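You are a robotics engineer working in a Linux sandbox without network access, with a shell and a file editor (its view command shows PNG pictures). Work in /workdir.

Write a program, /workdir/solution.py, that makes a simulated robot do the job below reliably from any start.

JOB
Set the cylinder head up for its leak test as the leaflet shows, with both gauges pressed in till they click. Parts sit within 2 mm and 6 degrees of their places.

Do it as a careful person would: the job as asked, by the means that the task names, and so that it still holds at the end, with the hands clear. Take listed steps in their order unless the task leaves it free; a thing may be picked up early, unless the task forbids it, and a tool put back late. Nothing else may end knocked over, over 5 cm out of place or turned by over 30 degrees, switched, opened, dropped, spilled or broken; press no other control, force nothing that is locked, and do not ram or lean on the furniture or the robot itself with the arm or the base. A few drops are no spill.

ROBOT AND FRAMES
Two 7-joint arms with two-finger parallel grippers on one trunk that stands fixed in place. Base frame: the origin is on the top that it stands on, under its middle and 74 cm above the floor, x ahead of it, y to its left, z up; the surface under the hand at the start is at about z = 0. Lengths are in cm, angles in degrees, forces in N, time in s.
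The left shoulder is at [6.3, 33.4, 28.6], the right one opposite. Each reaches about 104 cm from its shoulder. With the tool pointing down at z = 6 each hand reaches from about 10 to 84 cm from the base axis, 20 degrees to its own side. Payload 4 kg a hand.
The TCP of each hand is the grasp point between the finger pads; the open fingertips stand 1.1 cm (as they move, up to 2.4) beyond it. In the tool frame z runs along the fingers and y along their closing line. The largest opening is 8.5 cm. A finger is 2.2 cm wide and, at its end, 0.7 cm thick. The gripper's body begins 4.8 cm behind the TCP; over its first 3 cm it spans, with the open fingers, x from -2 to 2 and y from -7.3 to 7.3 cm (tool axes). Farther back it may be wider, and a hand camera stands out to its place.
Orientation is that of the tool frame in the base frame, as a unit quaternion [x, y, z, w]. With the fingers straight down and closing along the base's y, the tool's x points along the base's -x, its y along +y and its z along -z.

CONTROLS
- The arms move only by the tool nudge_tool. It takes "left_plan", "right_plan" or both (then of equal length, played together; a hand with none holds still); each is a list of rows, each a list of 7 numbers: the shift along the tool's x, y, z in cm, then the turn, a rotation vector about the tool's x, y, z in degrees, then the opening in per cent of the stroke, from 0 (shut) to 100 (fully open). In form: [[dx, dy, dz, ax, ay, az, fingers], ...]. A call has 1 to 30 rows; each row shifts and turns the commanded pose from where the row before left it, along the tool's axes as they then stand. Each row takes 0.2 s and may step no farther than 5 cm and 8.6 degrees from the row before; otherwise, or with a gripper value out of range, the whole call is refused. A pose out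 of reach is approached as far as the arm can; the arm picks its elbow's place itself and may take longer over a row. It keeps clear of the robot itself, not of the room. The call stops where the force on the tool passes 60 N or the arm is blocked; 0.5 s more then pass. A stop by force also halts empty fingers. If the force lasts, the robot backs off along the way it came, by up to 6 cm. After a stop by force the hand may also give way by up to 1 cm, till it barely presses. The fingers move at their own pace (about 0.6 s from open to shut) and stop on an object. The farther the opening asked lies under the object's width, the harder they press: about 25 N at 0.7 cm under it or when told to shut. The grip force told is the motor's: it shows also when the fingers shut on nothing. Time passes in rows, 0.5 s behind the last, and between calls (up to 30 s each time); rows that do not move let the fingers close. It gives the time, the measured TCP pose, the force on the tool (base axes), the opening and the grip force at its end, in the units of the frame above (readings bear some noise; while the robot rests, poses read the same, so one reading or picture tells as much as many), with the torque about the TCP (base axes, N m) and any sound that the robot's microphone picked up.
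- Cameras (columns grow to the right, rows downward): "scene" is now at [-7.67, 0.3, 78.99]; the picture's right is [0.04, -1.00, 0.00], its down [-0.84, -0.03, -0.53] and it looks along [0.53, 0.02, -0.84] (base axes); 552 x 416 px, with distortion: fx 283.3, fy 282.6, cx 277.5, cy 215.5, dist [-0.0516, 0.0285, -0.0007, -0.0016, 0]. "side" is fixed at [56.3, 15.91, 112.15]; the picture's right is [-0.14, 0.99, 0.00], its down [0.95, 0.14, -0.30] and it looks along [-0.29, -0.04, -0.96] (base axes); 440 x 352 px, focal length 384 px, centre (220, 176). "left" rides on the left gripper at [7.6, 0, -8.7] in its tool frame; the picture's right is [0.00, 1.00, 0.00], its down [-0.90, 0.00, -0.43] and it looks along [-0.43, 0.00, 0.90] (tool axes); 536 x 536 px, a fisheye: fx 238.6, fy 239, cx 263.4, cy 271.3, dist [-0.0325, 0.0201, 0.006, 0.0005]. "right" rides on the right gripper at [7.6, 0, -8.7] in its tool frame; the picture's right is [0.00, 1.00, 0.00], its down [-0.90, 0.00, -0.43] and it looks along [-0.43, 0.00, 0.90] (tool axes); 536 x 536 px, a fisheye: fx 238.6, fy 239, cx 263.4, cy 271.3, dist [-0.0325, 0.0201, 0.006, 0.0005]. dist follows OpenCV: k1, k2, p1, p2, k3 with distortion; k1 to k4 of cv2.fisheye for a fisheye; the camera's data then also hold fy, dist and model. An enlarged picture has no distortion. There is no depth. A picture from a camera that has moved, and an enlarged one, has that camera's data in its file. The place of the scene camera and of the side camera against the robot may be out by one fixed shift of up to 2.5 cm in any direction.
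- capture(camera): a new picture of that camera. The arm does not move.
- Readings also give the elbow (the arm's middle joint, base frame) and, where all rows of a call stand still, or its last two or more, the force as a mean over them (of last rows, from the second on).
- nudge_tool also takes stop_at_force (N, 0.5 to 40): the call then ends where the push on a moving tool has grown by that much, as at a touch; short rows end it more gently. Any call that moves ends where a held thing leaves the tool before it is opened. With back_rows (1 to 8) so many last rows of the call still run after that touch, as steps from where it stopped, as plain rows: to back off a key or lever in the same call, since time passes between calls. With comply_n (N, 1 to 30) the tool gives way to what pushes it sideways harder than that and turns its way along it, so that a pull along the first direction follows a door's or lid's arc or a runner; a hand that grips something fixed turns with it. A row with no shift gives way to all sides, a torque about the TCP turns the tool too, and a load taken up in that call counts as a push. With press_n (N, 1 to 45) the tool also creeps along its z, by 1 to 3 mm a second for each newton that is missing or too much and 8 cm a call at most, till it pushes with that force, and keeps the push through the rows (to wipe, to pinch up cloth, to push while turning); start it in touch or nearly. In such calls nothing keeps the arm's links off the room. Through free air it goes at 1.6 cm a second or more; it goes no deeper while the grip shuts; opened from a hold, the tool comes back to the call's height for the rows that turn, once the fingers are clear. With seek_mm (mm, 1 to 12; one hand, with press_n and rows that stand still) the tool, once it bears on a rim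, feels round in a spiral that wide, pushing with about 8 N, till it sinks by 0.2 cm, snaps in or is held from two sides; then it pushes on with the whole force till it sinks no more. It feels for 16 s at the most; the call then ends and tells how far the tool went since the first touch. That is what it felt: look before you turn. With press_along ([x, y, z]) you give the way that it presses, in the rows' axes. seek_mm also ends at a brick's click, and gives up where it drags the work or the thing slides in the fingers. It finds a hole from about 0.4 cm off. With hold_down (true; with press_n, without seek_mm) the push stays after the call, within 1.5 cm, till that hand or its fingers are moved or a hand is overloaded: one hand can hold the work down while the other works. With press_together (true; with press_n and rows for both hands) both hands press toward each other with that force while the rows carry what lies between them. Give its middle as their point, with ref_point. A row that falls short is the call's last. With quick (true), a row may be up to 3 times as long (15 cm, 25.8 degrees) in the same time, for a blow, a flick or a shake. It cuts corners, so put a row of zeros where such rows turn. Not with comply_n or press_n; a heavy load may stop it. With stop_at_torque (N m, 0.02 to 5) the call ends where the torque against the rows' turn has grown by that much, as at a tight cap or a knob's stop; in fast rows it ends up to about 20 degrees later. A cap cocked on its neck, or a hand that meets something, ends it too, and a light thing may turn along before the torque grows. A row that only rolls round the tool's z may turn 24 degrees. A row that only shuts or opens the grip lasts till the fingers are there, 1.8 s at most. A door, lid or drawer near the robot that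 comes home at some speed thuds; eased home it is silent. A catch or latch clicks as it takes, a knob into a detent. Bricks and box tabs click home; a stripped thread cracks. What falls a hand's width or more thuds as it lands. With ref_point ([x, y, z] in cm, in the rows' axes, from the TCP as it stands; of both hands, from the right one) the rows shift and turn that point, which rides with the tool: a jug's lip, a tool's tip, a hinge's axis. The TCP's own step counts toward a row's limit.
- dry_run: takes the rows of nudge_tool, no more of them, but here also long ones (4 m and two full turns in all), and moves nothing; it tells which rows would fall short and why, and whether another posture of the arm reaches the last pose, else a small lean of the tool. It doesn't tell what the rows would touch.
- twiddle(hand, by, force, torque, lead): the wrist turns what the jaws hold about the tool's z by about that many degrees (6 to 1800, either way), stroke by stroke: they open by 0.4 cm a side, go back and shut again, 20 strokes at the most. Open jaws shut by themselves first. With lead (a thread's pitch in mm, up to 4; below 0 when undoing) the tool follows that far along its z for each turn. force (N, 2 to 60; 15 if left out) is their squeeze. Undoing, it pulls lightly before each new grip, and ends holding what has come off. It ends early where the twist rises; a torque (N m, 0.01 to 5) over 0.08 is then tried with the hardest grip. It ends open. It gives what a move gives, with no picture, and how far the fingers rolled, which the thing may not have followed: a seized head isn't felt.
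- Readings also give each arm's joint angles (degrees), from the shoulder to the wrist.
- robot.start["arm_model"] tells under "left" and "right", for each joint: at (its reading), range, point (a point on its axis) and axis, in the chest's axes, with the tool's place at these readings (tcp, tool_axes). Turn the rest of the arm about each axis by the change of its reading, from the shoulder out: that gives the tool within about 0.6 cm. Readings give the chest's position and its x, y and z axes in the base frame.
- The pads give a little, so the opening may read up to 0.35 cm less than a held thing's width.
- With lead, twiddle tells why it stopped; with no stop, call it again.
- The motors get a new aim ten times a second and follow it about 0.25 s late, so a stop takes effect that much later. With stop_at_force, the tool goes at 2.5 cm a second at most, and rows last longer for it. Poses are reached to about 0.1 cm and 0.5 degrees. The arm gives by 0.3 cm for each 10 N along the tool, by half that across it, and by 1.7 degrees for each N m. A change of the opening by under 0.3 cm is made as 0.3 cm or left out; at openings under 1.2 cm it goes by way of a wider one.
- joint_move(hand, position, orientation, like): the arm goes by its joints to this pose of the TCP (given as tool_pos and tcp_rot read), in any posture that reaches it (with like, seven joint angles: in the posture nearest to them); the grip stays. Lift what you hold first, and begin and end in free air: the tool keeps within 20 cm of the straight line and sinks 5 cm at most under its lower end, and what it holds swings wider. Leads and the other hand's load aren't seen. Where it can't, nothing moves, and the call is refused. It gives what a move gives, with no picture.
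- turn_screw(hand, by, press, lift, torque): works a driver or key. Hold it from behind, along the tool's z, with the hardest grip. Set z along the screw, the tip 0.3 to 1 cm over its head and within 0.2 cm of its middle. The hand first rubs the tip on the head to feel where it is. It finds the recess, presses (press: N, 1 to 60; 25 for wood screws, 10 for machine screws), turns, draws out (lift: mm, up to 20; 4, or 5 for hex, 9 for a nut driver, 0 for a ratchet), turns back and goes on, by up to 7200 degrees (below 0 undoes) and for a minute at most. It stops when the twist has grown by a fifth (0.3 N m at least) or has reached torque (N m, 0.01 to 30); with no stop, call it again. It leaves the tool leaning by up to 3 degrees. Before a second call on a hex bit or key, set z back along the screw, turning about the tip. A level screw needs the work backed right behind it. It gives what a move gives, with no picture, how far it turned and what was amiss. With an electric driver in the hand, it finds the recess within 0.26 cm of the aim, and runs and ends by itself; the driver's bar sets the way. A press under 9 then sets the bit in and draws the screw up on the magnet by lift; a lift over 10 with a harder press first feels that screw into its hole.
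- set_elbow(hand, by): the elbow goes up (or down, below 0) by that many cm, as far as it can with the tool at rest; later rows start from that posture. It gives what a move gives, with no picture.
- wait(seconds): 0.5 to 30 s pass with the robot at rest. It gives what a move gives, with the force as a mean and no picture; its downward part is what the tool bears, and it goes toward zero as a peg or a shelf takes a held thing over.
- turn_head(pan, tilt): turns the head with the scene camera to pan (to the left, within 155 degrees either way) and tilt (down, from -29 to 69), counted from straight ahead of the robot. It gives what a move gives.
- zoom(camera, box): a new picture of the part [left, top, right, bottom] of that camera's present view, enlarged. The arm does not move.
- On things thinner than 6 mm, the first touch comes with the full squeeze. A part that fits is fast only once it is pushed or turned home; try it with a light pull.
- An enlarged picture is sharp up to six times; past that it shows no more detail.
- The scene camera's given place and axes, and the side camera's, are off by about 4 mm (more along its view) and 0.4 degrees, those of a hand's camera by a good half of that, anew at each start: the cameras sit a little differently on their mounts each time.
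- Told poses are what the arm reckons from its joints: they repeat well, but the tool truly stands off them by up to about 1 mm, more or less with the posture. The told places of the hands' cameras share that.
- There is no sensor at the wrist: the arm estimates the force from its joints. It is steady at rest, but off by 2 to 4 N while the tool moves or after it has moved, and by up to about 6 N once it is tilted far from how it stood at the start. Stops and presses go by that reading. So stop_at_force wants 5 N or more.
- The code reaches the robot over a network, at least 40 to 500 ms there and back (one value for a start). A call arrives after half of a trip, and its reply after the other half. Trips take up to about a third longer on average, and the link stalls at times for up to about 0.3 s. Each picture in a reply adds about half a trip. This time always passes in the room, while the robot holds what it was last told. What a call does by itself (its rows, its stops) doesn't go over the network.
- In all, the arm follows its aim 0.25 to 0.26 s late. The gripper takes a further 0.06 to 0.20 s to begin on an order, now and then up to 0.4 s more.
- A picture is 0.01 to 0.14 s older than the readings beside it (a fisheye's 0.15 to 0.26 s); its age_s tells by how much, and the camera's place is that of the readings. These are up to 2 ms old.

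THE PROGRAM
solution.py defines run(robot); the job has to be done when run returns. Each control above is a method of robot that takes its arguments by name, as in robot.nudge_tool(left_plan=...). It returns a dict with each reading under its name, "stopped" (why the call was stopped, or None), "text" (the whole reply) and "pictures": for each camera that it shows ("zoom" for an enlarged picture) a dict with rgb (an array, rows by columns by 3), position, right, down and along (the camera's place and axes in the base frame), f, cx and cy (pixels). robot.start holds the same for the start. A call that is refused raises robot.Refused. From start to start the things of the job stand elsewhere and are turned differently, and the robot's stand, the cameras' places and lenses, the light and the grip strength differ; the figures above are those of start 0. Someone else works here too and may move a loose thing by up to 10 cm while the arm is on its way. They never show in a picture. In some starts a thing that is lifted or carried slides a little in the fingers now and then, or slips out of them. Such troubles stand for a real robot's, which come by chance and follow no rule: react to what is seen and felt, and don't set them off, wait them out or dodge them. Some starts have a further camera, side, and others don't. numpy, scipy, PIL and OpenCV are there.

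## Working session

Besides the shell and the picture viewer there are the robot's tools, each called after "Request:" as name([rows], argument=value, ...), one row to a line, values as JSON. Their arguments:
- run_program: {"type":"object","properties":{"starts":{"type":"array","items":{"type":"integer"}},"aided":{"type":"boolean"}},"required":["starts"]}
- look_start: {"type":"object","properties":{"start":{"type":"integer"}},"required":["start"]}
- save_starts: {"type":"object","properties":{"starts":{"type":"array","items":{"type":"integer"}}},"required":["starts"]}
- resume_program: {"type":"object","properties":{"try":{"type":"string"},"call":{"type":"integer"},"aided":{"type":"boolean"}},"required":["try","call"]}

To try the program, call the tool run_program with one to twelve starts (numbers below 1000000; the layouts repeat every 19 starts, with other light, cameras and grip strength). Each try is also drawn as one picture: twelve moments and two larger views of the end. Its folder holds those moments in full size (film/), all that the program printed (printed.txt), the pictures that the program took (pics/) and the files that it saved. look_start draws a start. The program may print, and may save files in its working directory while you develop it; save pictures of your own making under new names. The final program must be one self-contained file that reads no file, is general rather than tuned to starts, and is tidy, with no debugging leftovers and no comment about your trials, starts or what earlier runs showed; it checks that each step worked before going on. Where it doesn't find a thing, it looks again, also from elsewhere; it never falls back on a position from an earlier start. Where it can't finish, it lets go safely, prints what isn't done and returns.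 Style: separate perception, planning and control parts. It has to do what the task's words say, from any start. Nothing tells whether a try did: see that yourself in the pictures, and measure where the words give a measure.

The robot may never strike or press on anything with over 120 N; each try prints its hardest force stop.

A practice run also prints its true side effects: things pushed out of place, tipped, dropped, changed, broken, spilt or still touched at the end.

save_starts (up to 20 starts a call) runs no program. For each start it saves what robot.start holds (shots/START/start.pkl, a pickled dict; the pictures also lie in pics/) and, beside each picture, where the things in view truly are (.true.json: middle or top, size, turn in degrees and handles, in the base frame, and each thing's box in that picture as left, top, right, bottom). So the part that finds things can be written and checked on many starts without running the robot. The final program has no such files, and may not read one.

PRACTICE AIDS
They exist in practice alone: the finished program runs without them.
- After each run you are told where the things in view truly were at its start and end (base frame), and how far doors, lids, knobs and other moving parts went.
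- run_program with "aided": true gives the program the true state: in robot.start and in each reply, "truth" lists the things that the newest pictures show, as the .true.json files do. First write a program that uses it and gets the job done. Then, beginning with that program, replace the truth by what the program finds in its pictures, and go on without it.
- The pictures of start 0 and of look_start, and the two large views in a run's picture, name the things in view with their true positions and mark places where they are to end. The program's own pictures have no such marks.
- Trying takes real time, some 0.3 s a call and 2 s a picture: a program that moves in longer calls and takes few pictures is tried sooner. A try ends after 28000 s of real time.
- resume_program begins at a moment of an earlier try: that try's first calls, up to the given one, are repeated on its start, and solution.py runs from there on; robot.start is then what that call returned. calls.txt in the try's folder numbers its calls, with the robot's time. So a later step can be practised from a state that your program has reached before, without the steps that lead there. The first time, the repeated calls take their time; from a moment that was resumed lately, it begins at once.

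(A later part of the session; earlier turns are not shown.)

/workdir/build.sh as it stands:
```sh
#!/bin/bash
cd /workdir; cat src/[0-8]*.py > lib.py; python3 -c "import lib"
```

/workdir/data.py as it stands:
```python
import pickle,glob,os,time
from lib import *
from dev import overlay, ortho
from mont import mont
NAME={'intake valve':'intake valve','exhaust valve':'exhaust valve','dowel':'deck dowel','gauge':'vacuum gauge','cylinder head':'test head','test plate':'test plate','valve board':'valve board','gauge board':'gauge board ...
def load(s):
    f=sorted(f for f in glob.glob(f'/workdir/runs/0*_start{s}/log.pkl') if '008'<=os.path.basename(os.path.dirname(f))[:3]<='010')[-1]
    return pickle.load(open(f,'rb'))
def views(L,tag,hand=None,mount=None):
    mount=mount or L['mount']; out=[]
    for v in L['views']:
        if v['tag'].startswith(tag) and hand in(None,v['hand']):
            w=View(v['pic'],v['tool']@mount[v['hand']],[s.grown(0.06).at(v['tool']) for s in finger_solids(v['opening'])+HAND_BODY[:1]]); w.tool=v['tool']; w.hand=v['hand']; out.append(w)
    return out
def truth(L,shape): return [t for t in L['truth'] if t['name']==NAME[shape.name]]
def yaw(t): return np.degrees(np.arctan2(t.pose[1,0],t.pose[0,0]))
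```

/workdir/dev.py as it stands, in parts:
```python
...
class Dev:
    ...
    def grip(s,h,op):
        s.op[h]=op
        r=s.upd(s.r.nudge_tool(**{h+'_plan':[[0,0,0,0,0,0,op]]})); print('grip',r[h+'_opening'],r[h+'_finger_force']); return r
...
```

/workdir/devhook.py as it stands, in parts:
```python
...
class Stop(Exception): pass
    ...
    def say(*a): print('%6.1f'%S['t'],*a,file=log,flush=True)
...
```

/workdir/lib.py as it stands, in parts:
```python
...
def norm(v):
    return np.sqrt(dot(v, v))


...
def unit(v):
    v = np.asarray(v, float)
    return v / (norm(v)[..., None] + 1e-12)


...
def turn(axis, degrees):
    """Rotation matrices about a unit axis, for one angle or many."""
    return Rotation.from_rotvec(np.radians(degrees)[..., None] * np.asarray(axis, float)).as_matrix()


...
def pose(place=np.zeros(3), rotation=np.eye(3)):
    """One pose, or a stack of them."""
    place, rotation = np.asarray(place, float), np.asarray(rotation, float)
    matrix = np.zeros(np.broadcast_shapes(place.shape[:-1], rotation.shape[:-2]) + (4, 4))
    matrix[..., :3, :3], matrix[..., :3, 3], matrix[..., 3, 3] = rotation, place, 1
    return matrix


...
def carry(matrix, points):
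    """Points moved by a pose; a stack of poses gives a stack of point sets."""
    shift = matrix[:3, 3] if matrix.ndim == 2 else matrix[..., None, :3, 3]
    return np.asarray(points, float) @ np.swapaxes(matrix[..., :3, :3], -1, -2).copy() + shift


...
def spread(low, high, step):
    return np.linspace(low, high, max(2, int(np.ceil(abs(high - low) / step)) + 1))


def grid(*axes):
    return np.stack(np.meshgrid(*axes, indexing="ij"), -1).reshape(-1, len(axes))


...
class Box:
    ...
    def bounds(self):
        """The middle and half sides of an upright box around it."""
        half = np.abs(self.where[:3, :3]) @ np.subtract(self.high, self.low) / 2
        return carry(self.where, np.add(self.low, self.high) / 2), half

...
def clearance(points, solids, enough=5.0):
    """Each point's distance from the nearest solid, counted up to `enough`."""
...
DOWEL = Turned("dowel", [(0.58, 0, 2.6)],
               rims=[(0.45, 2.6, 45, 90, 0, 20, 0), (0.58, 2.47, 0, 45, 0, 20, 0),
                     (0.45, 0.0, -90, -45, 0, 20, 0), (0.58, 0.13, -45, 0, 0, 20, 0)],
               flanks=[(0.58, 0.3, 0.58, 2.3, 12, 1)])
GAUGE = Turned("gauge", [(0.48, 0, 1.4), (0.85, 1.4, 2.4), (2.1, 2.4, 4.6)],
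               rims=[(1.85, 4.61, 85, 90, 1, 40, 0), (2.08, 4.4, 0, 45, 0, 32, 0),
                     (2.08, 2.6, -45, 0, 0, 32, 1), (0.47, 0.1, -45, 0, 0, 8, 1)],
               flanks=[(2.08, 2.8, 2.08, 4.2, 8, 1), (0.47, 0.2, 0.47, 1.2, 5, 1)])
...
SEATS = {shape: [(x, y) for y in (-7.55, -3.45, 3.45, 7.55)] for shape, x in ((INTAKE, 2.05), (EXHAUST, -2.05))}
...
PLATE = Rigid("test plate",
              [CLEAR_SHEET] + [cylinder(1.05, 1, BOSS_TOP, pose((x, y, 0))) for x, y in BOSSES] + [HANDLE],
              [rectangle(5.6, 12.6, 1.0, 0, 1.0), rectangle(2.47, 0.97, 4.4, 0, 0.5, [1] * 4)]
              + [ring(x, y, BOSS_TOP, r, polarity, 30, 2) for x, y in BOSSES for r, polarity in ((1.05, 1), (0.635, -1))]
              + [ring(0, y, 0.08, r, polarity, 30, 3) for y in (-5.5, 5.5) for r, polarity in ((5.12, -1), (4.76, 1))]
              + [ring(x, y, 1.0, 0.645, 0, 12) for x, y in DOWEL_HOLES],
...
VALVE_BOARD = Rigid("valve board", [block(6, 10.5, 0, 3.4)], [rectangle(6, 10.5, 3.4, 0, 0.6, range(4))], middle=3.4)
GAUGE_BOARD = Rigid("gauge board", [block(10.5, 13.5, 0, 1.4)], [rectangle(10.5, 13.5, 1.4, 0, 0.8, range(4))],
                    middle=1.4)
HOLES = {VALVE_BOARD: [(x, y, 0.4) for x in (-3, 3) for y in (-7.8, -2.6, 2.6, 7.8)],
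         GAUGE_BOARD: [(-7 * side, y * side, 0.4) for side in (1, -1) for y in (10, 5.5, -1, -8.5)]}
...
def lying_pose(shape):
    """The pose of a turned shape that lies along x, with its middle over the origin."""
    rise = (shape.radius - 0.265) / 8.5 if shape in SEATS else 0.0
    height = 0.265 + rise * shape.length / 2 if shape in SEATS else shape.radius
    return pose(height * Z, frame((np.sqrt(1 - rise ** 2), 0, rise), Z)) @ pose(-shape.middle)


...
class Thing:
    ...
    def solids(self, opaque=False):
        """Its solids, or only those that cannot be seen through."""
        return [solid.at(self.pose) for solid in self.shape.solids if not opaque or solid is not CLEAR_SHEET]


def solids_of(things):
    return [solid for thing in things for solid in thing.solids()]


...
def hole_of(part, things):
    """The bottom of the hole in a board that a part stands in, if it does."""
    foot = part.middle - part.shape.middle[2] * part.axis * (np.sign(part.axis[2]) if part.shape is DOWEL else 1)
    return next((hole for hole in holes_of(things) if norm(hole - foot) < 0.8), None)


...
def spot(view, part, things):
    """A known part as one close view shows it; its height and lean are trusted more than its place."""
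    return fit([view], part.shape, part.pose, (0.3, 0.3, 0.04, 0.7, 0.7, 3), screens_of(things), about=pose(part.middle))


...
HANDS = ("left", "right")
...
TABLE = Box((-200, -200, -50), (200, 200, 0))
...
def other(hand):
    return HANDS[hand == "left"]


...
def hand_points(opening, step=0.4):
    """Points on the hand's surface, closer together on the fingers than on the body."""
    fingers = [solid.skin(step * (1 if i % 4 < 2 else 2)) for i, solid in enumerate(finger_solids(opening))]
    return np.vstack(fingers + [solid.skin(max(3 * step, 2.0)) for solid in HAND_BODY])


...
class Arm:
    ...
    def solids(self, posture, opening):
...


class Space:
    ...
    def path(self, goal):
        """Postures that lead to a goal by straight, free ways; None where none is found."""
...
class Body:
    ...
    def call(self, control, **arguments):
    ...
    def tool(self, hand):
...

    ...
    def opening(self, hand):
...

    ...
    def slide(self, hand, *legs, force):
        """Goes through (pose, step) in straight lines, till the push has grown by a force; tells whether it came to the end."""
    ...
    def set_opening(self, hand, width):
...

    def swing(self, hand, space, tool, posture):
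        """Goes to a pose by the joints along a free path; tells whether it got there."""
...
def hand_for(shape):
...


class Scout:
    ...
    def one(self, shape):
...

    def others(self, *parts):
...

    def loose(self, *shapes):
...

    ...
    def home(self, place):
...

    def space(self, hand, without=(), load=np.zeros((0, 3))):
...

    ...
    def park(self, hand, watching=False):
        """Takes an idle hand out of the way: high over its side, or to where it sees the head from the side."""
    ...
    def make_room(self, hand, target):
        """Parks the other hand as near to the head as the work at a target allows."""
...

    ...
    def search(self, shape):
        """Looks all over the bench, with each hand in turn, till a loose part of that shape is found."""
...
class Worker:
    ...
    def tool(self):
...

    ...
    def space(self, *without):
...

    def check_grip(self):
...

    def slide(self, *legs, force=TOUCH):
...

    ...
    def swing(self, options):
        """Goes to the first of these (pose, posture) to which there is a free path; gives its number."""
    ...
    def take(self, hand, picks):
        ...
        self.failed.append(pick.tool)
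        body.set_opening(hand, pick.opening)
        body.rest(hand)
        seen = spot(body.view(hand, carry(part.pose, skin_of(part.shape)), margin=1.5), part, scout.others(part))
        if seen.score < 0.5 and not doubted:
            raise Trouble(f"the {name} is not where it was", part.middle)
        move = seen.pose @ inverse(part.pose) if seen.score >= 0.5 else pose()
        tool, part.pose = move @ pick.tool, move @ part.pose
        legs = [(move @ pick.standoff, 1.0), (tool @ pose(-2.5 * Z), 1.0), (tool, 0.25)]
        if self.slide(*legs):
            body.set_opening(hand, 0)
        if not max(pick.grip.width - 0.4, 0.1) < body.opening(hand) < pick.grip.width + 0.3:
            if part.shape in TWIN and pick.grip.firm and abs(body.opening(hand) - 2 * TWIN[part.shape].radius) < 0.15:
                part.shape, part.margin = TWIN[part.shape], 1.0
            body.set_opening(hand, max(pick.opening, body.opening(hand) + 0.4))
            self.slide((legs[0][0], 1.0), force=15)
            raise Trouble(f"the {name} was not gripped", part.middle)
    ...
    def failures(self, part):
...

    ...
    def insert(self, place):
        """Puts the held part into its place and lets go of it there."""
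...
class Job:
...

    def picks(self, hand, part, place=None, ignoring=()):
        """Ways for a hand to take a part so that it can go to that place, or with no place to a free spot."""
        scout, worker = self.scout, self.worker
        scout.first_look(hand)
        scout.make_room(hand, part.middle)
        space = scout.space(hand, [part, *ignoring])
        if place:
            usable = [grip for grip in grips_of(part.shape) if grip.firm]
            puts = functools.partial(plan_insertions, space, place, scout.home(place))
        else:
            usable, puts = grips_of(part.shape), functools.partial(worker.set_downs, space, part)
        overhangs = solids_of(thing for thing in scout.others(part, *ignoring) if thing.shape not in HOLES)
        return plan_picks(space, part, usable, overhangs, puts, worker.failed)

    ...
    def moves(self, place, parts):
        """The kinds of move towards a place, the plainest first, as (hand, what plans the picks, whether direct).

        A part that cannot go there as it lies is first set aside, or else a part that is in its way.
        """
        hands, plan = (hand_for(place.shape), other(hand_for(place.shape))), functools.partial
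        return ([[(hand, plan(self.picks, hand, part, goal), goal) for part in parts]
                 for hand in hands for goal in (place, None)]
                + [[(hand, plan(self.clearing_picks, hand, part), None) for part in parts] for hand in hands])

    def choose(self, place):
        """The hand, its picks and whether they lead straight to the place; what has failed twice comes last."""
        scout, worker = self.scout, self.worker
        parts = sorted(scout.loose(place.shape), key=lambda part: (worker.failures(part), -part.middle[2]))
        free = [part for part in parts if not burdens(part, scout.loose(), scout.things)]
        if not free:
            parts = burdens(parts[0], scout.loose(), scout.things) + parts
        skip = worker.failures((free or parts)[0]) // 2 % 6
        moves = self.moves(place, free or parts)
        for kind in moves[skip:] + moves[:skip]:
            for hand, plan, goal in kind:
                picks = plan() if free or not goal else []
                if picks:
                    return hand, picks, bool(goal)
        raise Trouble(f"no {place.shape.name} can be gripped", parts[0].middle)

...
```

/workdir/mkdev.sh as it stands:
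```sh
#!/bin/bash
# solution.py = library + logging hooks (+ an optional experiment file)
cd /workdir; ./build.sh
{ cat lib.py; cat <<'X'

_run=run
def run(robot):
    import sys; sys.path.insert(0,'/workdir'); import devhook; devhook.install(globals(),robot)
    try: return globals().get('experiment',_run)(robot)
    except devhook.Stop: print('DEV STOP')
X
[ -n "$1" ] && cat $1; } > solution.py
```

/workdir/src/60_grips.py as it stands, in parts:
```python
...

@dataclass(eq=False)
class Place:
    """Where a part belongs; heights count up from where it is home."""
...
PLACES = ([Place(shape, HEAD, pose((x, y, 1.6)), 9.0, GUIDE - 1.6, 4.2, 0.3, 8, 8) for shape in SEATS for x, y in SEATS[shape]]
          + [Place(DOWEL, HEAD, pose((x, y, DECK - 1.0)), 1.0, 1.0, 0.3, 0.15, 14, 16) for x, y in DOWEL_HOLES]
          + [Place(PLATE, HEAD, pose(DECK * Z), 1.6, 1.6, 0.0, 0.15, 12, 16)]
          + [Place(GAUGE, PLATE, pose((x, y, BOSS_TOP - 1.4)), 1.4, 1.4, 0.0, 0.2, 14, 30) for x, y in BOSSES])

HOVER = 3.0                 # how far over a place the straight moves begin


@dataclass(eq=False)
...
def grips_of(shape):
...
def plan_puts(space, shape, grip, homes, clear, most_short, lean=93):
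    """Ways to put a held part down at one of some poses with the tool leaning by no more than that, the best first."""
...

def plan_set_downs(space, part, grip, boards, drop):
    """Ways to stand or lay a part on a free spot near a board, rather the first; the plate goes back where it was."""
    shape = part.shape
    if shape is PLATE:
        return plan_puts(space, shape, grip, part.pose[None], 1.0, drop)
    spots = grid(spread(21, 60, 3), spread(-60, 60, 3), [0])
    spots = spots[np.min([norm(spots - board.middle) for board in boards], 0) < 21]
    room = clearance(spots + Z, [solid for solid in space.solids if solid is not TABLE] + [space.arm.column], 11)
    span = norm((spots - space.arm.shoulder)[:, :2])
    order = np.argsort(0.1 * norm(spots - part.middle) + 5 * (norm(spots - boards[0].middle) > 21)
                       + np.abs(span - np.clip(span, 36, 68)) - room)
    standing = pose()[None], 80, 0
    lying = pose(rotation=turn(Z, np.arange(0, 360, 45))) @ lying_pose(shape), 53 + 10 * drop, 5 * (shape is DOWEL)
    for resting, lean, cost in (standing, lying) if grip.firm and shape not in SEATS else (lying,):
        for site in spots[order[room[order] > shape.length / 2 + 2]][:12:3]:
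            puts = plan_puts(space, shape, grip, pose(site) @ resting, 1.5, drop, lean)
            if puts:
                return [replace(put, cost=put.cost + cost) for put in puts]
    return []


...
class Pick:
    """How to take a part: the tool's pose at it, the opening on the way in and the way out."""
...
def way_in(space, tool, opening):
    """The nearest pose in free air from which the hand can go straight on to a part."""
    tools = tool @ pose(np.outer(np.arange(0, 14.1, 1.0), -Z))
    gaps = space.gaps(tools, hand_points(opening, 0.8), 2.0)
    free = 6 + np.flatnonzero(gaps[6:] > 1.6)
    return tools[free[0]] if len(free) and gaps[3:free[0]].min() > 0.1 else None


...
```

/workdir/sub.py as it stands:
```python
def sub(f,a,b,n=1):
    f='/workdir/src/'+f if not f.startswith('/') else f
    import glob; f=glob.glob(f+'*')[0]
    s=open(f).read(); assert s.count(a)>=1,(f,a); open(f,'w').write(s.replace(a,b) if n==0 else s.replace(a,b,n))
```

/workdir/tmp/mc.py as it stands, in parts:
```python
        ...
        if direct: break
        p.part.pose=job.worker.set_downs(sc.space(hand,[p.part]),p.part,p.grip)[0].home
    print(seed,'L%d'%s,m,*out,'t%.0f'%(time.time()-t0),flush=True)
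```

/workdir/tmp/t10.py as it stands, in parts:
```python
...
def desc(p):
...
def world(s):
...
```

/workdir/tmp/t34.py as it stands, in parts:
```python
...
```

```bash
cd /workdir; export OMP_NUM_THREADS=1; python3 - <<'E'
import re
s=open('src/60_grips.py').read()
a=s.index('def plan_set_downs'); b=s.index('@dataclass\nclass Pick')
s=s[:a]+'''def spots_beside(boards):
    spots = grid(spread(21, 60, 3), spread(-60, 60, 3), [0])
    return spots[np.min([norm(spots - board.middle) for board in boards], 0) < 21]


def spots_on(board):
    x, y, top = board.shape.solids[0].high
    spots = grid(spread(2 - x, x - 2, 3), spread(2 - y, y - 2, 3), [top])
    return carry(board.pose, spots[norm((spots[:, None] - HOLES[board.shape])[..., :2]).min(1) > 1.8])


def roomy(space, spots, part, board):
    """Those spots of one level that have room for a part; first the ones that are free, handy and near its board."""
    taller = [solid for solid in space.solids + [space.arm.column] if sum(solid.bounds())[2] > spots[0, 2] + 0.2]
    room, span = clearance(spots + Z, taller, 11), norm((spots - space.arm.shoulder)[:, :2])
    order = np.argsort(0.1 * norm(spots - part.middle) + 5 * (norm(spots - board.middle) > 21)
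                       + np.abs(span - np.clip(span, 36, 68)) - room)
    return spots[order[room[order] > part.shape.length / 2 + 2]]


def plan_set_downs(space, part, grip, boards, drop):
    """Ways to set a part aside, from no higher than `drop`; the first board is that of its own side.

    The plate goes back to where it was.  Dowels and gauges are stood up if that can be done, on a board's top
    where the hand has to lean far.
    """
    shape = part.shape
    if shape is PLATE:
        return plan_puts(space, shape, grip, part.pose[None], 1.0, drop)
    bench = roomy(space, spots_beside(boards), part, boards[0])[:12:3]
    if grip.firm and shape not in SEATS:
        for spot_ in [*bench, *(top for board in boards for top in roomy(space, spots_on(board), part, board)[:20:2])]:
            puts = plan_puts(space, shape, grip, pose(spot_)[None], 1.5, drop / 3)
            if puts:
                return puts
    lying = pose(rotation=turn(Z, np.arange(0, 360, 45))) @ lying_pose(shape)
    for spot_ in bench:
        puts = plan_puts(space, shape, grip, pose(spot_) @ lying, 1.5, drop, 53 + 10 * drop)
        if puts:
            return [replace(put, cost=put.cost + 6 * (shape is DOWEL)) for put in puts]
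    return []


'''+s[b:]
open('src/60_grips.py','w').write(s)
E
./build.sh; (timeout 560 python3 tmp/mc.py d 1 12 > tmp/o1.txt &  timeout 560 python3 tmp/mc.py d 12 24 > tmp/o2.txt;  wait); cat tmp/o1.txt tmp/o2.txt
```

```text
1 L8 [ -1.9 -17.4   0.6] OTHERaside d90:90/13.3 aside d90:75/7.0 d0:-0/1.4 t35
2 L15 [ 1.8 -1.3 11.2] d90:75/6.9 t6
3 L15 [  6.1 -15.5   0.6] aside d90:90/12.6 d90:-75/7.4 t20
4 L13 [ -5.5 -11.4  11.2] aside d90:85/7.4 d0:-0/1.5 t22
5 L12 [ -0.1 -17.8   0.6] aside d90:90/11.4 aside d90:-85/9.9 aside d90:-85/9.6 aside d90:-85/9.6 t84
6 L8 [-4.8 16.   0.6] aside d90:75/7.3 d0:-0/1.4 t23
7 L17 [-9.4 -7.9  0.6] aside d90:90/12.2 aside d90:75/6.7 d0:-0/1.4 t38
8 L13 [-2.3  1.2 11.2] aside d90:85/7.4 d0:-0/2.4 t20
9 L8 [-14.3  -2.9   0.6] aside d90:85/7.6 d0:-0/1.5 t21
10 L14 [-2.8 -3.5 11.2] d90:75/7.0 t6
11 L2 [-10.1 -35.    0.6] aside d90:90/12.7 d90:75/7.6 t17
12 L11 [-10.2 -13.6   0.6] OTHERaside d90:90/12.0 aside d90:75/7.3 d0:-0/1.4 t49
13 L17 [-2.7 -5.3 11.2] aside d90:75/7.0 d0:-0/1.4 t24
14 L2 [ 9.3 -2.4  0.6] d90:75/7.7 t5
15 L17 [-7.  21.2  0.6] aside d90:85/10.7 aside d90:75/6.4 d0:-0/1.4 t39
16 L10 [-5.3 -7.6 11.2] aside d90:85/7.5 d0:-0/2.2 t19
17 L14 [-14.6 -13.2   0.6] d90:75/7.7 t5
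18 L16 [ 1.3  8.7 11.2] d90:-75/7.0 t6
19 L11 [-11.4  -8.8   0.6] aside d90:90/11.6 aside d90:75/7.3 d0:-0/1.4 t58
20 L16 [-14.8 -12.8   0.6] d90:75/7.6 t6
21 L5 [-0.3  5.6 11.2] d90:75/7.2 t6
22 L14 [-1.5  0.9 11.2] d90:75/7.1 t6
23 L0 [-12.3   6.2   0.6] aside d90:90/11.3 d90:-75/7.5 t18
```

```bash
cd /workdir; export OMP_NUM_THREADS=1; cat > tmp/t36.py <<'E'
import sys; sys.path.insert(0,'/workdir'); sys.path.insert(0,'/workdir/tmp')
from mc import *
G=[g for g in grips_of(DOWEL) if g.firm and desc(Pick(Thing(DOWEL,pose()),g,*[0]*6)).split(':')[1].split('/')[0] in('75','-75','85','-85')]
def gapof(g):
    P=carry(g.tool,hand_points(g.width)); P=P[norm(P)<5]; return 0.58-(P[:,0].min()*-1 if g.tool[0,2]<0 else P[:,0].max()),P[:,2].min()
G=[g for g in G if gapof(g)[0]>.08 and gapof(g)[1]>.85]
for s in map(int,sys.argv[1:]):
    job=world(s); sc=job.scout
    for p in PLACES[:9]:
        L=sc.loose(p.shape)
        if L: L[0].pose=sc.home(p); sc.placed[p]=L[0]
    part=sc.loose(DOWEL)[0]
    for h in HANDS: sc.park(h)
    sc.make_room('right',part.middle); sp=sc.space('right',[part]); out=[]
    for b in (GAUGE_BOARD,VALVE_BOARD):
        b=sc.one(b); S=roomy(sp,spots_on(b),part,b)
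        out.append(''.join(str(sum(bool(plan_puts(sp,DOWEL,g,pose(x)[None],1.5,.3)) for g in G[::2])) for x in S))
    print(s,len(G),out,flush=True)
E
(timeout 560 python3 tmp/t36.py 12 11 3 7 9 > tmp/o1.txt &  timeout 560 python3 tmp/t36.py 1 4 6 10 18 > tmp/o2.txt;  wait); cat tmp/o1.txt tmp/o2.txt
```

```text
12 14 ['0000', '0000000000000000']
11 14 ['11000000000000001', '0000000000000000']
3 14 ['1100000000000', '0000000000000000']
7 14 ['00000000000011110000100100', '0441144104400044']
9 14 ['0000000100000000000', '1444044410141011']
1 14 ['00000000000001000', '0000000000000000']
4 14 ['111100110101000000000', '0124431001440040']
6 14 ['00001', '0000004000100000']
10 14 ['0000', '3121444110444040']
18 14 ['0100000000000101011', '4421004440440040']
```

```bash
cd /workdir; export OMP_NUM_THREADS=1; python3 - <<'E'
import re
s=open('src/60_grips.py').read()
a=s.index('def spots_beside'); b=s.index('@dataclass\nclass Pick')
s=s[:a]+'''def free_spots(space, part, boards):
    """Spots on the bench around the boards that have room for a part; first the handy ones near the first board."""
    spots = grid(spread(21, 60, 3), spread(-60, 60, 3), [0])
    spots = spots[np.min([norm(spots - board.middle) for board in boards], 0) < 21]
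    room = clearance(spots + Z, [solid for solid in space.solids if solid is not TABLE] + [space.arm.column], 11)
    span = norm((spots - space.arm.shoulder)[:, :2])
    order = np.argsort(0.1 * norm(spots - part.middle) + 5 * (norm(spots - boards[0].middle) > 21)
                       + np.abs(span - np.clip(span, 36, 68)) - room)
    return spots[order[room[order] > part.shape.length / 2 + 2]]


def plan_set_downs(space, part, grip, boards, drop):
    """Ways to set a part aside from no higher than `drop`.

    The plate goes back to where it was.  Gauges and dowels are stood up if that can be done; a dowel may be let go
    leaning a little, as it rights itself.
    """
    shape = part.shape
    if shape is PLATE:
        return plan_puts(space, shape, grip, part.pose[None], 1.0, drop)
    bearings, spots = pose(rotation=turn(Z, np.arange(0, 360, 45))), free_spots(space, part, boards)[:12:3]
    standing, leaning = (pose()[None], drop / 3, 93, 0), (bearings @ pose(0.06 * Z, turn(Y, 8)), drop / 3, 93, 0)
    lying = bearings @ lying_pose(shape), drop, 53 + 10 * drop, 6 * (shape is DOWEL)
    upright = {DOWEL: [standing, leaning], GAUGE: [standing]}.get(shape, []) if grip.firm else []
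    for resting, most_short, lean, cost in upright + [lying]:
        for site in spots:
            puts = plan_puts(space, shape, grip, pose(site) @ resting, 1.5, most_short, lean)
            if puts:
                return [replace(put, cost=put.cost + cost) for put in puts]
    return []


'''+s[b:]
open('src/60_grips.py','w').write(s)
E
./build.sh; sed -i 's/p.part.pose=job.worker.set_downs(sc.space(hand,\[p.part\]),p.part,p.grip)\[0\].home$/p.part.pose=job.worker.set_downs(sc.space(hand,[p.part]),p.part,p.grip)[0].home; p.part.pose=settled(p.part,sc.things) if abs(p.part.axis[2])<.9 else pose(p.part.middle*(1,1,0))/' tmp/mc.py; (timeout 560 python3 tmp/mc.py d 1 12 > tmp/o1.txt &  timeout 560 python3 tmp/mc.py d 12 24 > tmp/o2.txt;  wait); cat tmp/o1.txt tmp/o2.txt
```

```text
1 L8 [ -1.9 -17.4   0.6] OTHERaside d90:90/13.3 aside d90:75/7.3 d0:-0/1.3 t39
2 L15 [ 1.8 -1.3 11.2] d90:75/6.9 t6
3 L15 [  6.1 -15.5   0.6] aside d90:90/12.6 d90:-75/7.4 t20
4 L13 [ -5.5 -11.4  11.2] aside d90:75/7.1 d0:-0/1.3 t24
5 L12 [ -0.1 -17.8   0.6] aside d90:90/11.4 aside d90:75/7.3 d0:-0/1.3 t47
6 L8 [-4.8 16.   0.6] aside d90:75/7.6 d0:-0/1.3 t33
7 L17 [-9.4 -7.9  0.6] aside d90:90/12.2 aside d90:75/6.8 d0:-0/1.3 t38
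8 L13 [-2.3  1.2 11.2] aside d90:75/7.6 d0:-0/1.3 t25
9 L8 [-14.3  -2.9   0.6] aside d90:85/10.1 aside d90:75/7.2 d0:-0/1.3 t49
10 L14 [-2.8 -3.5 11.2] d90:75/7.0 t6
11 L2 [-10.1 -35.    0.6] aside d90:90/12.7 d90:75/7.6 t17
12 L11 [-10.2 -13.6   0.6] OTHERaside d90:90/12.0 aside d90:75/6.6 d0:-0/1.3 t51
13 L17 [-2.7 -5.3 11.2] aside d90:75/7.0 d0:-0/1.3 t27
14 L2 [ 9.3 -2.4  0.6] d90:75/7.7 t4
15 L17 [-7.  21.2  0.6] aside d90:85/10.7 aside d90:75/6.5 d0:-0/1.3 t39
16 L10 [-5.3 -7.6 11.2] aside d90:75/7.1 d0:-0/1.3 t22
17 L14 [-14.6 -13.2   0.6] d90:75/7.7 t5
18 L16 [ 1.3  8.7 11.2] d90:-75/7.0 t6
19 L11 [-11.4  -8.8   0.6] aside d90:90/11.6 aside d90:75/6.6 d0:-0/1.3 t60
20 L16 [-14.8 -12.8   0.6] d90:75/7.6 t7
21 L5 [-0.3  5.6 11.2] d90:75/7.2 t6
22 L14 [-1.5  0.9 11.2] d90:75/7.1 t6
23 L0 [-12.3   6.2   0.6] aside d90:90/11.3 d90:-75/7.5 t17
```

```bash
cd /workdir; export OMP_NUM_THREADS=1; python3 - <<'E'
from sub import sub
sub('60','''    """The nearest pose in free air from which the hand can go straight on to a part."""
    tools = tool @ pose(np.outer(np.arange(0, 14.1, 1.0), -Z))
    gaps = space.gaps(tools, hand_points(opening, 0.8), 2.0)
    free = 6 + np.flatnonzero(gaps[6:] > 1.6)
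    return tools[free[0]] if len(free) and gaps[3:free[0]].min() > 0.1 else None
''','''    """The nearest pose in free air from which the hand can go on to a part, the last bit along its fingers."""
    for way in unit([-Z, *(0.5 * turn(Z, np.arange(0, 360, 60)) @ X - Z)]):
        tools = tool @ pose(np.outer(np.arange(0.5, 12), way) - LAST_BIT * Z)
        gaps = space.gaps(tools, hand_points(opening, 0.8), 2.0)
        free = 3 + np.flatnonzero(gaps[3:] > 1.6)
        if len(free) and gaps[:free[0]].min() > 0.1:
            return tools[free[0]]
    return None
''')
sub('60','''HOVER = 3.0                 # how far over a place the straight moves begin
''','''HOVER = 3.0                 # how far over a place the straight moves begin
LAST_BIT = 2.5              # how far the hand goes along its fingers on its way to a part
''')
sub('85','tool @ pose(-2.5 * Z)','tool @ pose(-LAST_BIT * Z)')
sub('85','''    def picks(self, hand, part, place=None, ignoring=()):
        """Ways for a hand to take a part so that it can go to that place, or with no place to a free spot."""
''','''    def picks(self, hand, part, place=None, ignoring=(), from_under=False):
        """Ways for a hand to take a part so that it can go to that place, or with no place to a free spot."""
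''')
sub('85','''        overhangs = solids_of(thing for thing in scout.others(part, *ignoring) if thing.shape not in HOLES)
''','''        yielding = [thing for thing in scout.loose() if from_under and hole_of(thing, scout.things) is None]
        overhangs = solids_of(thing for thing in scout.others(part, *ignoring, *yielding) if thing.shape not in HOLES)
''')
sub('85','''        A part that cannot go there as it lies is first set aside, or else a part that is in its way.
        """
        hands, plan = (hand_for(place.shape), other(hand_for(place.shape))), functools.partial
        return ([[(hand, plan(self.picks, hand, part, goal), goal) for part in parts]
                 for hand in hands for goal in (place, None)]
                + [[(hand, plan(self.clearing_picks, hand, part), None) for part in parts] for hand in hands])
''','''        A part that cannot go there as it lies is first set aside, or else a part that is in its way; at the worst
        it is drawn out from under that.
        """
        hands, plan = (hand_for(place.shape), other(hand_for(place.shape))), functools.partial
        return ([[(hand, plan(self.picks, hand, part, goal), goal) for part in parts]
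                 for hand in hands for goal in (place, None)]
                + [[(hand, plan(planner, hand, part), None) for part in parts]
                   for planner in (self.clearing_picks, plan(self.picks, from_under=True)) for hand in hands])
''')
sub('85','''        skip = worker.failures((free or parts)[0]) // 2 % 6
        moves = self.moves(place, free or parts)
''','''        moves = self.moves(place, free or parts)
        skip = worker.failures((free or parts)[0]) // 2 % len(moves)
''')
E
./build.sh; (timeout 570 python3 tmp/t34.py 019_start11 > tmp/o1.txt &  timeout 570 python3 tmp/t10.py 11 > tmp/o2.txt;  wait); cat tmp/o1.txt; echo; cat tmp/o2.txt
```

```text
left aside e0:-30/3.3 [21.07 36.59  4.81] [-23.  22.   0. 122.  -4.  66.  -6.] t30
   -> [39.   48.    0.83]
left aside e0:-30/3.0 [27.07 31.36  4.81] [-15.  25.   0. 115. -11.  68. -15.] t57
   -> [27.   54.    0.83]
right aside i81:p90/7.7 [15.78 28.83  0.96] [ 68.  62. -17.  44.  -2.  78. -47.] t111
   -> [ 45.   -24.     0.96]
left aside i81:s90/4.0 [ 45.   -24.     0.96] [ 56.  57.   0.  54.   2.  60. -12.] t120
   -> [ 45.   -24.     0.96]
left  i81:-75/4.5 [ 45.   -24.     0.96] [49. 63.  0. 41. -6. 76. 88.] t124
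left  e0:-0/1.8 [27.09 41.77  4.81] [ -22.    2.    0.  135.    0.   43. -145.] t127
left  e83:-60/4.6 [39.   48.    0.83] [-76.  32. -29. 124. -16.  31. 110.] t133
left  e83:-45/4.3 [27.   54.    0.83] [ -46.   65.   71.  115.  -62.  100. -164.] t137
right aside e106:s-120/4.8 [15.44 31.59  2.56] [ 67.  66. -16.  38.  -3.  85. -20.] t149
   -> [ 45.   -24.     0.83]
left  e83:-60/4.0 [ 45.   -24.     0.83] [ 33.  48. -20.  83.  -2.  34.  47.] t154

11 i1:-15/2.1 i0:-15/2.3 i58:-60/3.9 aside e100:p90/7.2 aside i81:p90/6.7 i81:-75/4.4 e0:-15/2.2 e0:-15/2.4 e0:-0/1.9 e83:-75/4.0 d0:-15/3.0 d180:-0/2.6 t0:-0/1.6 g1:30/2.2 g0:30/1.9 t62
```

```bash
cd /workdir; export OMP_NUM_THREADS=1; cat >> devhook.py <<'E'
    # drop injection: starts 190..379 skip the valves and drop parts once
    import re
    m=re.search(r'start(\d+)',os.getcwd()); num=int(m[1]) if m else 0; say('cwd',os.getcwd())
    if 190<=num<380:
        rnd=np.random.default_rng(num); mode=num//19
        keep=PL[8:] if mode<16 else PL[:3]+PL[4:7]
        G['PLACES']=keep; W=G['Worker']; insert=W.insert; dropped=set()
        def dropping(w,place):
            if place in dropped or rnd.random()<0.15: dropped.add(place); return insert(w,place)
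            dropped.add(place); share=rnd.choice([0,.5,1,1]); b=w.body
            if share:
                puts=G['plan_insertions'](w.space(),place,w.scout.home(place),w.grip); start=w.tool
                w.swing([(p.hover,p.posture) for p in puts])
                d=(start-w.tool)[:3,3]*(1,1,0); d=d*(1-share)+rnd.normal(size=3)*(2,2,0)
                w.slide((G['shifted'](w.tool,d+2*Z),2))
            say('INJECT DROP',place.shape.name,share,w.tool[:3,3])
            b.set_opening(w.hand,b.opening(w.hand)+1.5); b.call('wait',seconds=1); b.set_opening(w.hand,0); w.check_grip()
        W.insert=dropping
E
./mkdev.sh
```

```text
(no output)
```

Request:
run_program(starts=[11,12,15,16,17,18], aided=true)

```text
start 11: the program ran to its end; ended at 1395 s after 664 calls; force stops 0; side effects: none; picture: runs/020_start11/film.png
truly, at the start (base frame, cm): intake valve middle [21.0, 41.8, 4.8], turned -90.0 degrees; intake valve middle [27.0, 36.6, 4.8], turned -90.0 degrees; intake valve middle [15.7, 28.9, 0.9], turned 26.0 degrees; intake valve middle [31.8, 26.8, 2.6], turned -141.0 degrees; exhaust valve middle [27.0, 41.8, 4.8], turned -90.0 degrees; exhaust valve middle [21.0, 36.6, 4.8], turned -90.0 degrees; exhaust valve middle [27.0, 31.4, 4.8], turned -90.0 degrees; exhaust valve middle [15.0, 32.1, 2.1], turned 140.0 degrees; deck dowel middle [18.4, -17.4, 1.7], turned -92.0 degrees; deck dowel middle [25.6, -11.6, 1.3], turned 55.0 degrees; test plate middle [32.4, -37.7, 3.7], turned -62.0 degrees; vacuum gauge middle [17.9, -28.3, 2.7], turned -92.0 degrees; vacuum gauge middle [16.2, -41.4, 2.3], turned 136.0 degrees; test head middle [22.5, 5.0, 5.3], turned -90.0 degrees; leak test leaflet middle [50.7, 16.8, 13.3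], turned -91.0 degrees; gauge board middle [25.0, -27.6, 0.7], turned -92.0 degrees
truly, at the end (base frame, cm): intake valve middle [24.6, 1.5, 6.0], turned -136.0 degrees; intake valve middle [24.6, -2.5, 6.0], turned -135.0 degrees; intake valve middle [24.5, 12.6, 6.0], turned -180.0 degrees; intake valve middle [24.6, 8.4, 6.0], turned -46.0 degrees; exhaust valve middle [20.5, 8.5, 6.0], turned -173.0 degrees; exhaust valve middle [20.5, 1.5, 6.0], turned -127.0 degrees; exhaust valve middle [20.4, -2.6, 6.0], turned -116.0 degrees; exhaust valve middle [20.5, 12.6, 6.0], turned -165.0 degrees; deck dowel middle [26.5, -6.4, 10.9], turned -93.0 degrees; deck dowel middle [18.5, 16.4, 10.9], turned 103.0 degrees; test plate middle [22.5, 5.0, 12.9], turned 90.0 degrees; vacuum gauge middle [22.5, -1.2, 14.1], turned -103.0 degrees; vacuum gauge middle [22.6, 11.2, 14.1], turned 122.0 degrees
The head is set up for its leak test.

start 12: the program ran to its end; ended at 760 s after 399 calls; force stops 0; side effects: lt valve2 is still touched; picture: runs/020_start12/film.png
truly, at the start (base frame, cm): intake valve middle [20.9, 41.5, 4.8], turned -90.0 degrees; intake valve middle [26.9, 36.3, 4.8], turned -90.0 degrees; intake valve middle [13.6, 31.8, 0.9], turned -108.0 degrees; intake valve middle [30.4, 26.6, 3.4], turned -142.0 degrees; exhaust valve middle [24.7, 47.6, 0.8], turned 55.0 degrees; exhaust valve middle [13.7, 38.1, 0.8], turned 28.0 degrees; exhaust valve middle [26.8, 31.1, 4.8], turned -90.0 degrees; exhaust valve middle [20.8, 25.9, 4.8], turned -90.0 degrees; deck dowel middle [20.7, -18.7, 1.7], turned -93.0 degrees; deck dowel middle [22.1, -11.5, 1.3], turned 57.0 degrees; test plate middle [31.2, -29.2, 3.7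], turned -93.0 degrees; vacuum gauge middle [20.1, -29.7, 2.7], turned -93.0 degrees; vacuum gauge middle [19.7, -37.1, 2.7], turned -93.0 degrees; gauge board middle [27.2, -29.0, 0.7], turned -93.0 degrees; valve board middle [23.9, 33.7, 1.7], turned -90.0 degrees
truly, at the end (base frame, cm): intake valve middle [24.5, 1.5, 6.0], turned -118.0 degrees; intake valve middle [24.5, -2.6, 6.0], turned -150.0 degrees; intake valve middle [18.2, 31.9, 8.0], turned -149.0 degrees; intake valve middle [24.6, 8.5, 6.0], turned -90.0 degrees; exhaust valve middle [24.7, 47.6, 0.8], turned 55.0 degrees; exhaust valve middle [13.7, 38.1, 0.8], turned 28.0 degrees; exhaust valve middle [27.0, 31.1, 4.8], turned -90.0 degrees; exhaust valve middle [30.4, -5.1, 1.4], turned -19.0 degrees; test plate middle [31.2, -29.2, 3.7], turned -93.0 degrees; vacuum gauge middle [20.1, -29.7, 2.7], turned -93.0 degrees; vacuum gauge middle [19.7, -37.1, 2.7], turned -93.0 degrees; valve board middle [24.0, 33.7, 1.7], turned -90.0 degrees; test head middle [22.5, 5.0, 5.3], turned -90.0 degrees; leak test leaflet middle [51.0, 13.9, 13.3], turned -94.0 degrees
Setback: the right arm was stopped (right hand): the held thing left the tool; the commanded pose is now the measured one
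Setback: the exhaust valve slipped out
Setback: the intake valve was not gripped
Setback: the right arm finds no free way
Setback: the right arm finds no free way
Setback: the right arm finds no free way
DEV STOP

start 15: the program ran to its end; ended at 1501 s after 855 calls; force stops 0; side effects: none; picture: runs/020_start15/film.png
truly, at the start (base frame, cm): intake valve middle [31.0, 41.8, 4.8], turned -90.0 degrees; intake valve middle [37.0, 36.6, 4.8], turned -90.0 degrees; intake valve middle [31.0, 31.4, 4.8], turned -90.0 degrees; intake valve middle [37.0, 26.2, 4.8], turned -90.0 degrees; exhaust valve middle [37.0, 41.8, 4.8], turned -90.0 degrees; exhaust valve middle [22.7, 39.3, 0.8], turned -53.0 degrees; exhaust valve middle [41.6, 48.5, 0.8], turned 1.0 degrees; exhaust valve middle [25.4, 27.0, 4.4], turned 7.0 degrees; deck dowel middle [38.6, -12.0, 1.3], turned 129.0 degrees; deck dowel middle [28.7, -11.2, 0.6], turned 180.0 degrees; test plate middle [43.0, -28.0, 3.6], turned -42.0 degrees; vacuum gauge middle [24.9, -44.0, 2.1], turned 149.0 degrees; vacuum gauge middle [24.9, -35.2, 2.7], turned -93.0 degrees; test head middle [32.5, 5.0, 5.3], turned -90.0 degrees; leak test leaflet middle [62.1, 13.6, 13.3], turned -88.0 degrees; valve board middle [34.0, 34.0, 1.7], turned -90.0 degrees
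truly, at the end (base frame, cm): intake valve middle [34.5, 12.5, 6.0], turned -146.0 degrees; intake valve middle [34.6, 8.4, 6.0], turned -146.0 degrees; intake valve middle [34.6, 1.5, 6.0], turned -134.0 degrees; intake valve middle [34.5, -2.6, 6.0], turned -138.0 degrees; exhaust valve middle [30.5, -2.6, 6.0], turned -168.0 degrees; exhaust valve middle [30.4, 12.6, 6.0], turned -77.0 degrees; exhaust valve middle [30.5, 8.5, 6.0], turned -24.0 degrees; exhaust valve middle [30.5, 1.6, 6.0], turned 0.0 degrees; deck dowel middle [36.5, -6.4, 10.9], turned 146.0 degrees; deck dowel middle [28.5, 16.4, 10.9], turned -144.0 degrees; test plate middle [32.4, 4.9, 12.9], turned 90.0 degrees; vacuum gauge middle [32.4, 11.1, 14.1], turned 42.0 degrees; vacuum gauge middle [32.4, -1.3, 14.1], turned -63.0 degrees
Setback: the exhaust valve slipped out
Setback: the left arm was stopped (left hand): the held thing left the tool; the commanded pose is now the measured one
Setback: the right arm was stopped (right hand): the held thing left the tool; the commanded pose is now the measured one
Setback: the test plate slipped out
The head is set up for its leak test.

start 16: the program ran to its end; ended at 1088 s after 645 calls; force stops 0; side effects: none; picture: runs/020_start16/film.png
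truly, at the start (base frame, cm): intake valve middle [31.2, 41.3, 4.8], turned -85.0 degrees; intake valve middle [41.2, 37.9, 3.4], turned 57.0 degrees; intake valve middle [32.1, 30.9, 4.8], turned -85.0 degrees; intake valve middle [42.2, 25.9, 0.9], turned 5.0 degrees; exhaust valve middle [37.2, 41.8, 4.8], turned -85.0 degrees; exhaust valve middle [31.7, 36.1, 4.8], turned -85.0 degrees; exhaust valve middle [38.1, 31.4, 4.8], turned -85.0 degrees; exhaust valve middle [32.5, 25.8, 4.8], turned -85.0 degrees; deck dowel middle [48.4, -13.2, 1.3], turned 102.0 degrees; deck dowel middle [34.9, -41.4, 1.3], turned -107.0 degrees; test plate middle [48.1, -28.7, 3.6], turned 11.0 degrees; vacuum gauge middle [29.5, -27.5, 2.7], turned -90.0 degrees; vacuum gauge middle [24.7, -35.5, 2.3], turned -156.0 degrees; test head middle [32.5, 5.0, 5.3], turned -90.0 degrees; gauge board middle [36.5, -26.5, 0.7], turned -90.0 degrees; valve board middle [34.9, 33.8, 1.7], turned -85.0 degrees
truly, at the end (base frame, cm): intake valve middle [34.6, 1.5, 6.0], turned -165.0 degrees; intake valve middle [34.5, 12.6, 6.0], turned -165.0 degrees; intake valve middle [34.6, -2.5, 6.0], turned -132.0 degrees; intake valve middle [34.6, 8.5, 6.0], turned -6.0 degrees; exhaust valve middle [30.5, 12.5, 6.0], turned -153.0 degrees; exhaust valve middle [30.4, 8.5, 6.0], turned -139.0 degrees; exhaust valve middle [30.4, 1.5, 6.0], turned -130.0 degrees; exhaust valve middle [30.4, -2.5, 6.0], turned -123.0 degrees; deck dowel middle [28.4, 16.4, 10.9], turned 146.0 degrees; deck dowel middle [36.5, -6.4, 10.9], turned -65.0 degrees; test plate middle [32.4, 5.0, 12.9], turned 90.0 degrees; vacuum gauge middle [32.4, -1.2, 14.1], turned -116.0 degrees; vacuum gauge middle [32.4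, 11.2, 14.1], turned -169.0 degrees
The head is set up for its leak test.

start 17: the program ran to its end; ended at 1356 s after 733 calls; force stops 0; side effects: none; picture: runs/020_start17/film.png
truly, at the start (base frame, cm): intake valve middle [21.0, 41.8, 4.8], turned -90.0 degrees; intake valve middle [27.0, 36.6, 4.8], turned -90.0 degrees; intake valve middle [21.0, 31.4, 4.8], turned -90.0 degrees; intake valve middle [30.0, 22.9, 0.9], turned 150.0 degrees; exhaust valve middle [24.2, 47.7, 0.8], turned -142.0 degrees; exhaust valve middle [21.0, 36.6, 4.8], turned -90.0 degrees; exhaust valve middle [16.5, 26.3, 0.8], turned 11.0 degrees; exhaust valve middle [21.0, 26.2, 4.8], turned -90.0 degrees; deck dowel middle [17.8, -11.7, 1.3], turned -2.0 degrees; deck dowel middle [24.9, -41.1, 1.3], turned 164.0 degrees; test plate middle [36.7, -23.3, 3.7], turned -167.0 degrees; vacuum gauge middle [19.5, -27.5, 2.7], turned -90.0 degrees; vacuum gauge middle [17.4, -40.5, 2.3], turned 169.0 degrees; leak test leaflet middle [50.0, 12.2, 13.3], turned -87.0 degrees; gauge board middle [26.5, -26.5, 0.7], turned -90.0 degrees; test head middle [22.5, 5.0, 5.3], turned -90.0 degrees
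truly, at the end (base frame, cm): intake valve middle [24.6, 8.5, 6.0], turned -152.0 degrees; intake valve middle [24.5, 1.5, 6.0], turned -129.0 degrees; intake valve middle [24.6, -2.5, 6.0], turned -150.0 degrees; intake valve middle [24.5, 12.6, 6.0], turned -56.0 degrees; exhaust valve middle [20.4, 8.5, 6.0], turned -89.0 degrees; exhaust valve middle [20.4, 1.5, 6.0], turned -126.0 degrees; exhaust valve middle [20.4, 12.5, 6.0], turned -54.0 degrees; exhaust valve middle [20.4, -2.5, 6.0], turned -125.0 degrees; deck dowel middle [18.5, 16.4, 10.9], turned 10.0 degrees; deck dowel middle [26.5, -6.4, 10.9], turned -148.0 degrees; test plate middle [22.6, 5.1, 12.9], turned -90.0 degrees; vacuum gauge middle [22.6, -1.1, 14.1], turned -137.0 degrees; vacuum gauge middle [22.6, 11.3, 14.1], turned 168.0 degrees
The head is set up for its leak test.

start 18: the program ran to its end; ended at 1159 s after 660 calls; force stops 0; side effects: none; picture: runs/020_start18/film.png
truly, at the start (base frame, cm): intake valve middle [31.0, 41.8, 4.8], turned -90.0 degrees; intake valve middle [37.0, 36.6, 4.8], turned -90.0 degrees; intake valve middle [31.0, 31.4, 4.8], turned -90.0 degrees; intake valve middle [33.0, 23.3, 4.4], turned -14.0 degrees; exhaust valve middle [41.4, 39.7, 0.8], turned -180.0 degrees; exhaust valve middle [31.0, 36.6, 4.8], turned -90.0 degrees; exhaust valve middle [40.8, 32.8, 3.4], turned -144.0 degrees; exhaust valve middle [27.0, 24.7, 0.8], turned -168.0 degrees; deck dowel middle [29.6, -15.8, 1.7], turned -91.0 degrees; deck dowel middle [29.5, -20.3, 1.7], turned -91.0 degrees; test plate middle [48.4, -32.0, 3.5], turned -27.0 degrees; vacuum gauge middle [29.4, -26.8, 2.7], turned -91.0 degrees; vacuum gauge middle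 [25.3, -40.2, 2.3], turned 126.0 degrees; test head middle [32.5, 5.0, 5.3], turned -90.0 degrees; valve board middle [34.0, 34.0, 1.7], turned -90.0 degrees; leak test leaflet middle [61.8, 14.0, 13.3], turned -92.0 degrees
truly, at the end (base frame, cm): intake valve middle [34.5, 8.5, 6.0], turned -149.0 degrees; intake valve middle [34.5, 1.5, 6.0], turned -145.0 degrees; intake valve middle [34.6, -2.5, 6.0], turned -138.0 degrees; intake valve middle [34.6, 12.5, 6.0], turned -38.0 degrees; exhaust valve middle [30.4, 12.6, 6.0], turned -52.0 degrees; exhaust valve middle [30.4, -2.5, 6.0], turned -161.0 degrees; exhaust valve middle [30.4, 1.6, 6.0], turned -101.0 degrees; exhaust valve middle [30.4, 8.5, 6.0], turned -45.0 degrees; deck dowel middle [28.5, 16.4, 10.9], turned -48.0 degrees; deck dowel middle [36.5, -6.4, 10.9], turned -78.0 degrees; test plate middle [32.4, 4.9, 12.9], turned 90.0 degrees; vacuum gauge middle [32.4, -1.3, 14.1], turned -75.0 degrees; vacuum gauge middle [32.4, 11.1, 14.1], turned -85.0 degrees
The head is set up for its leak test.
```

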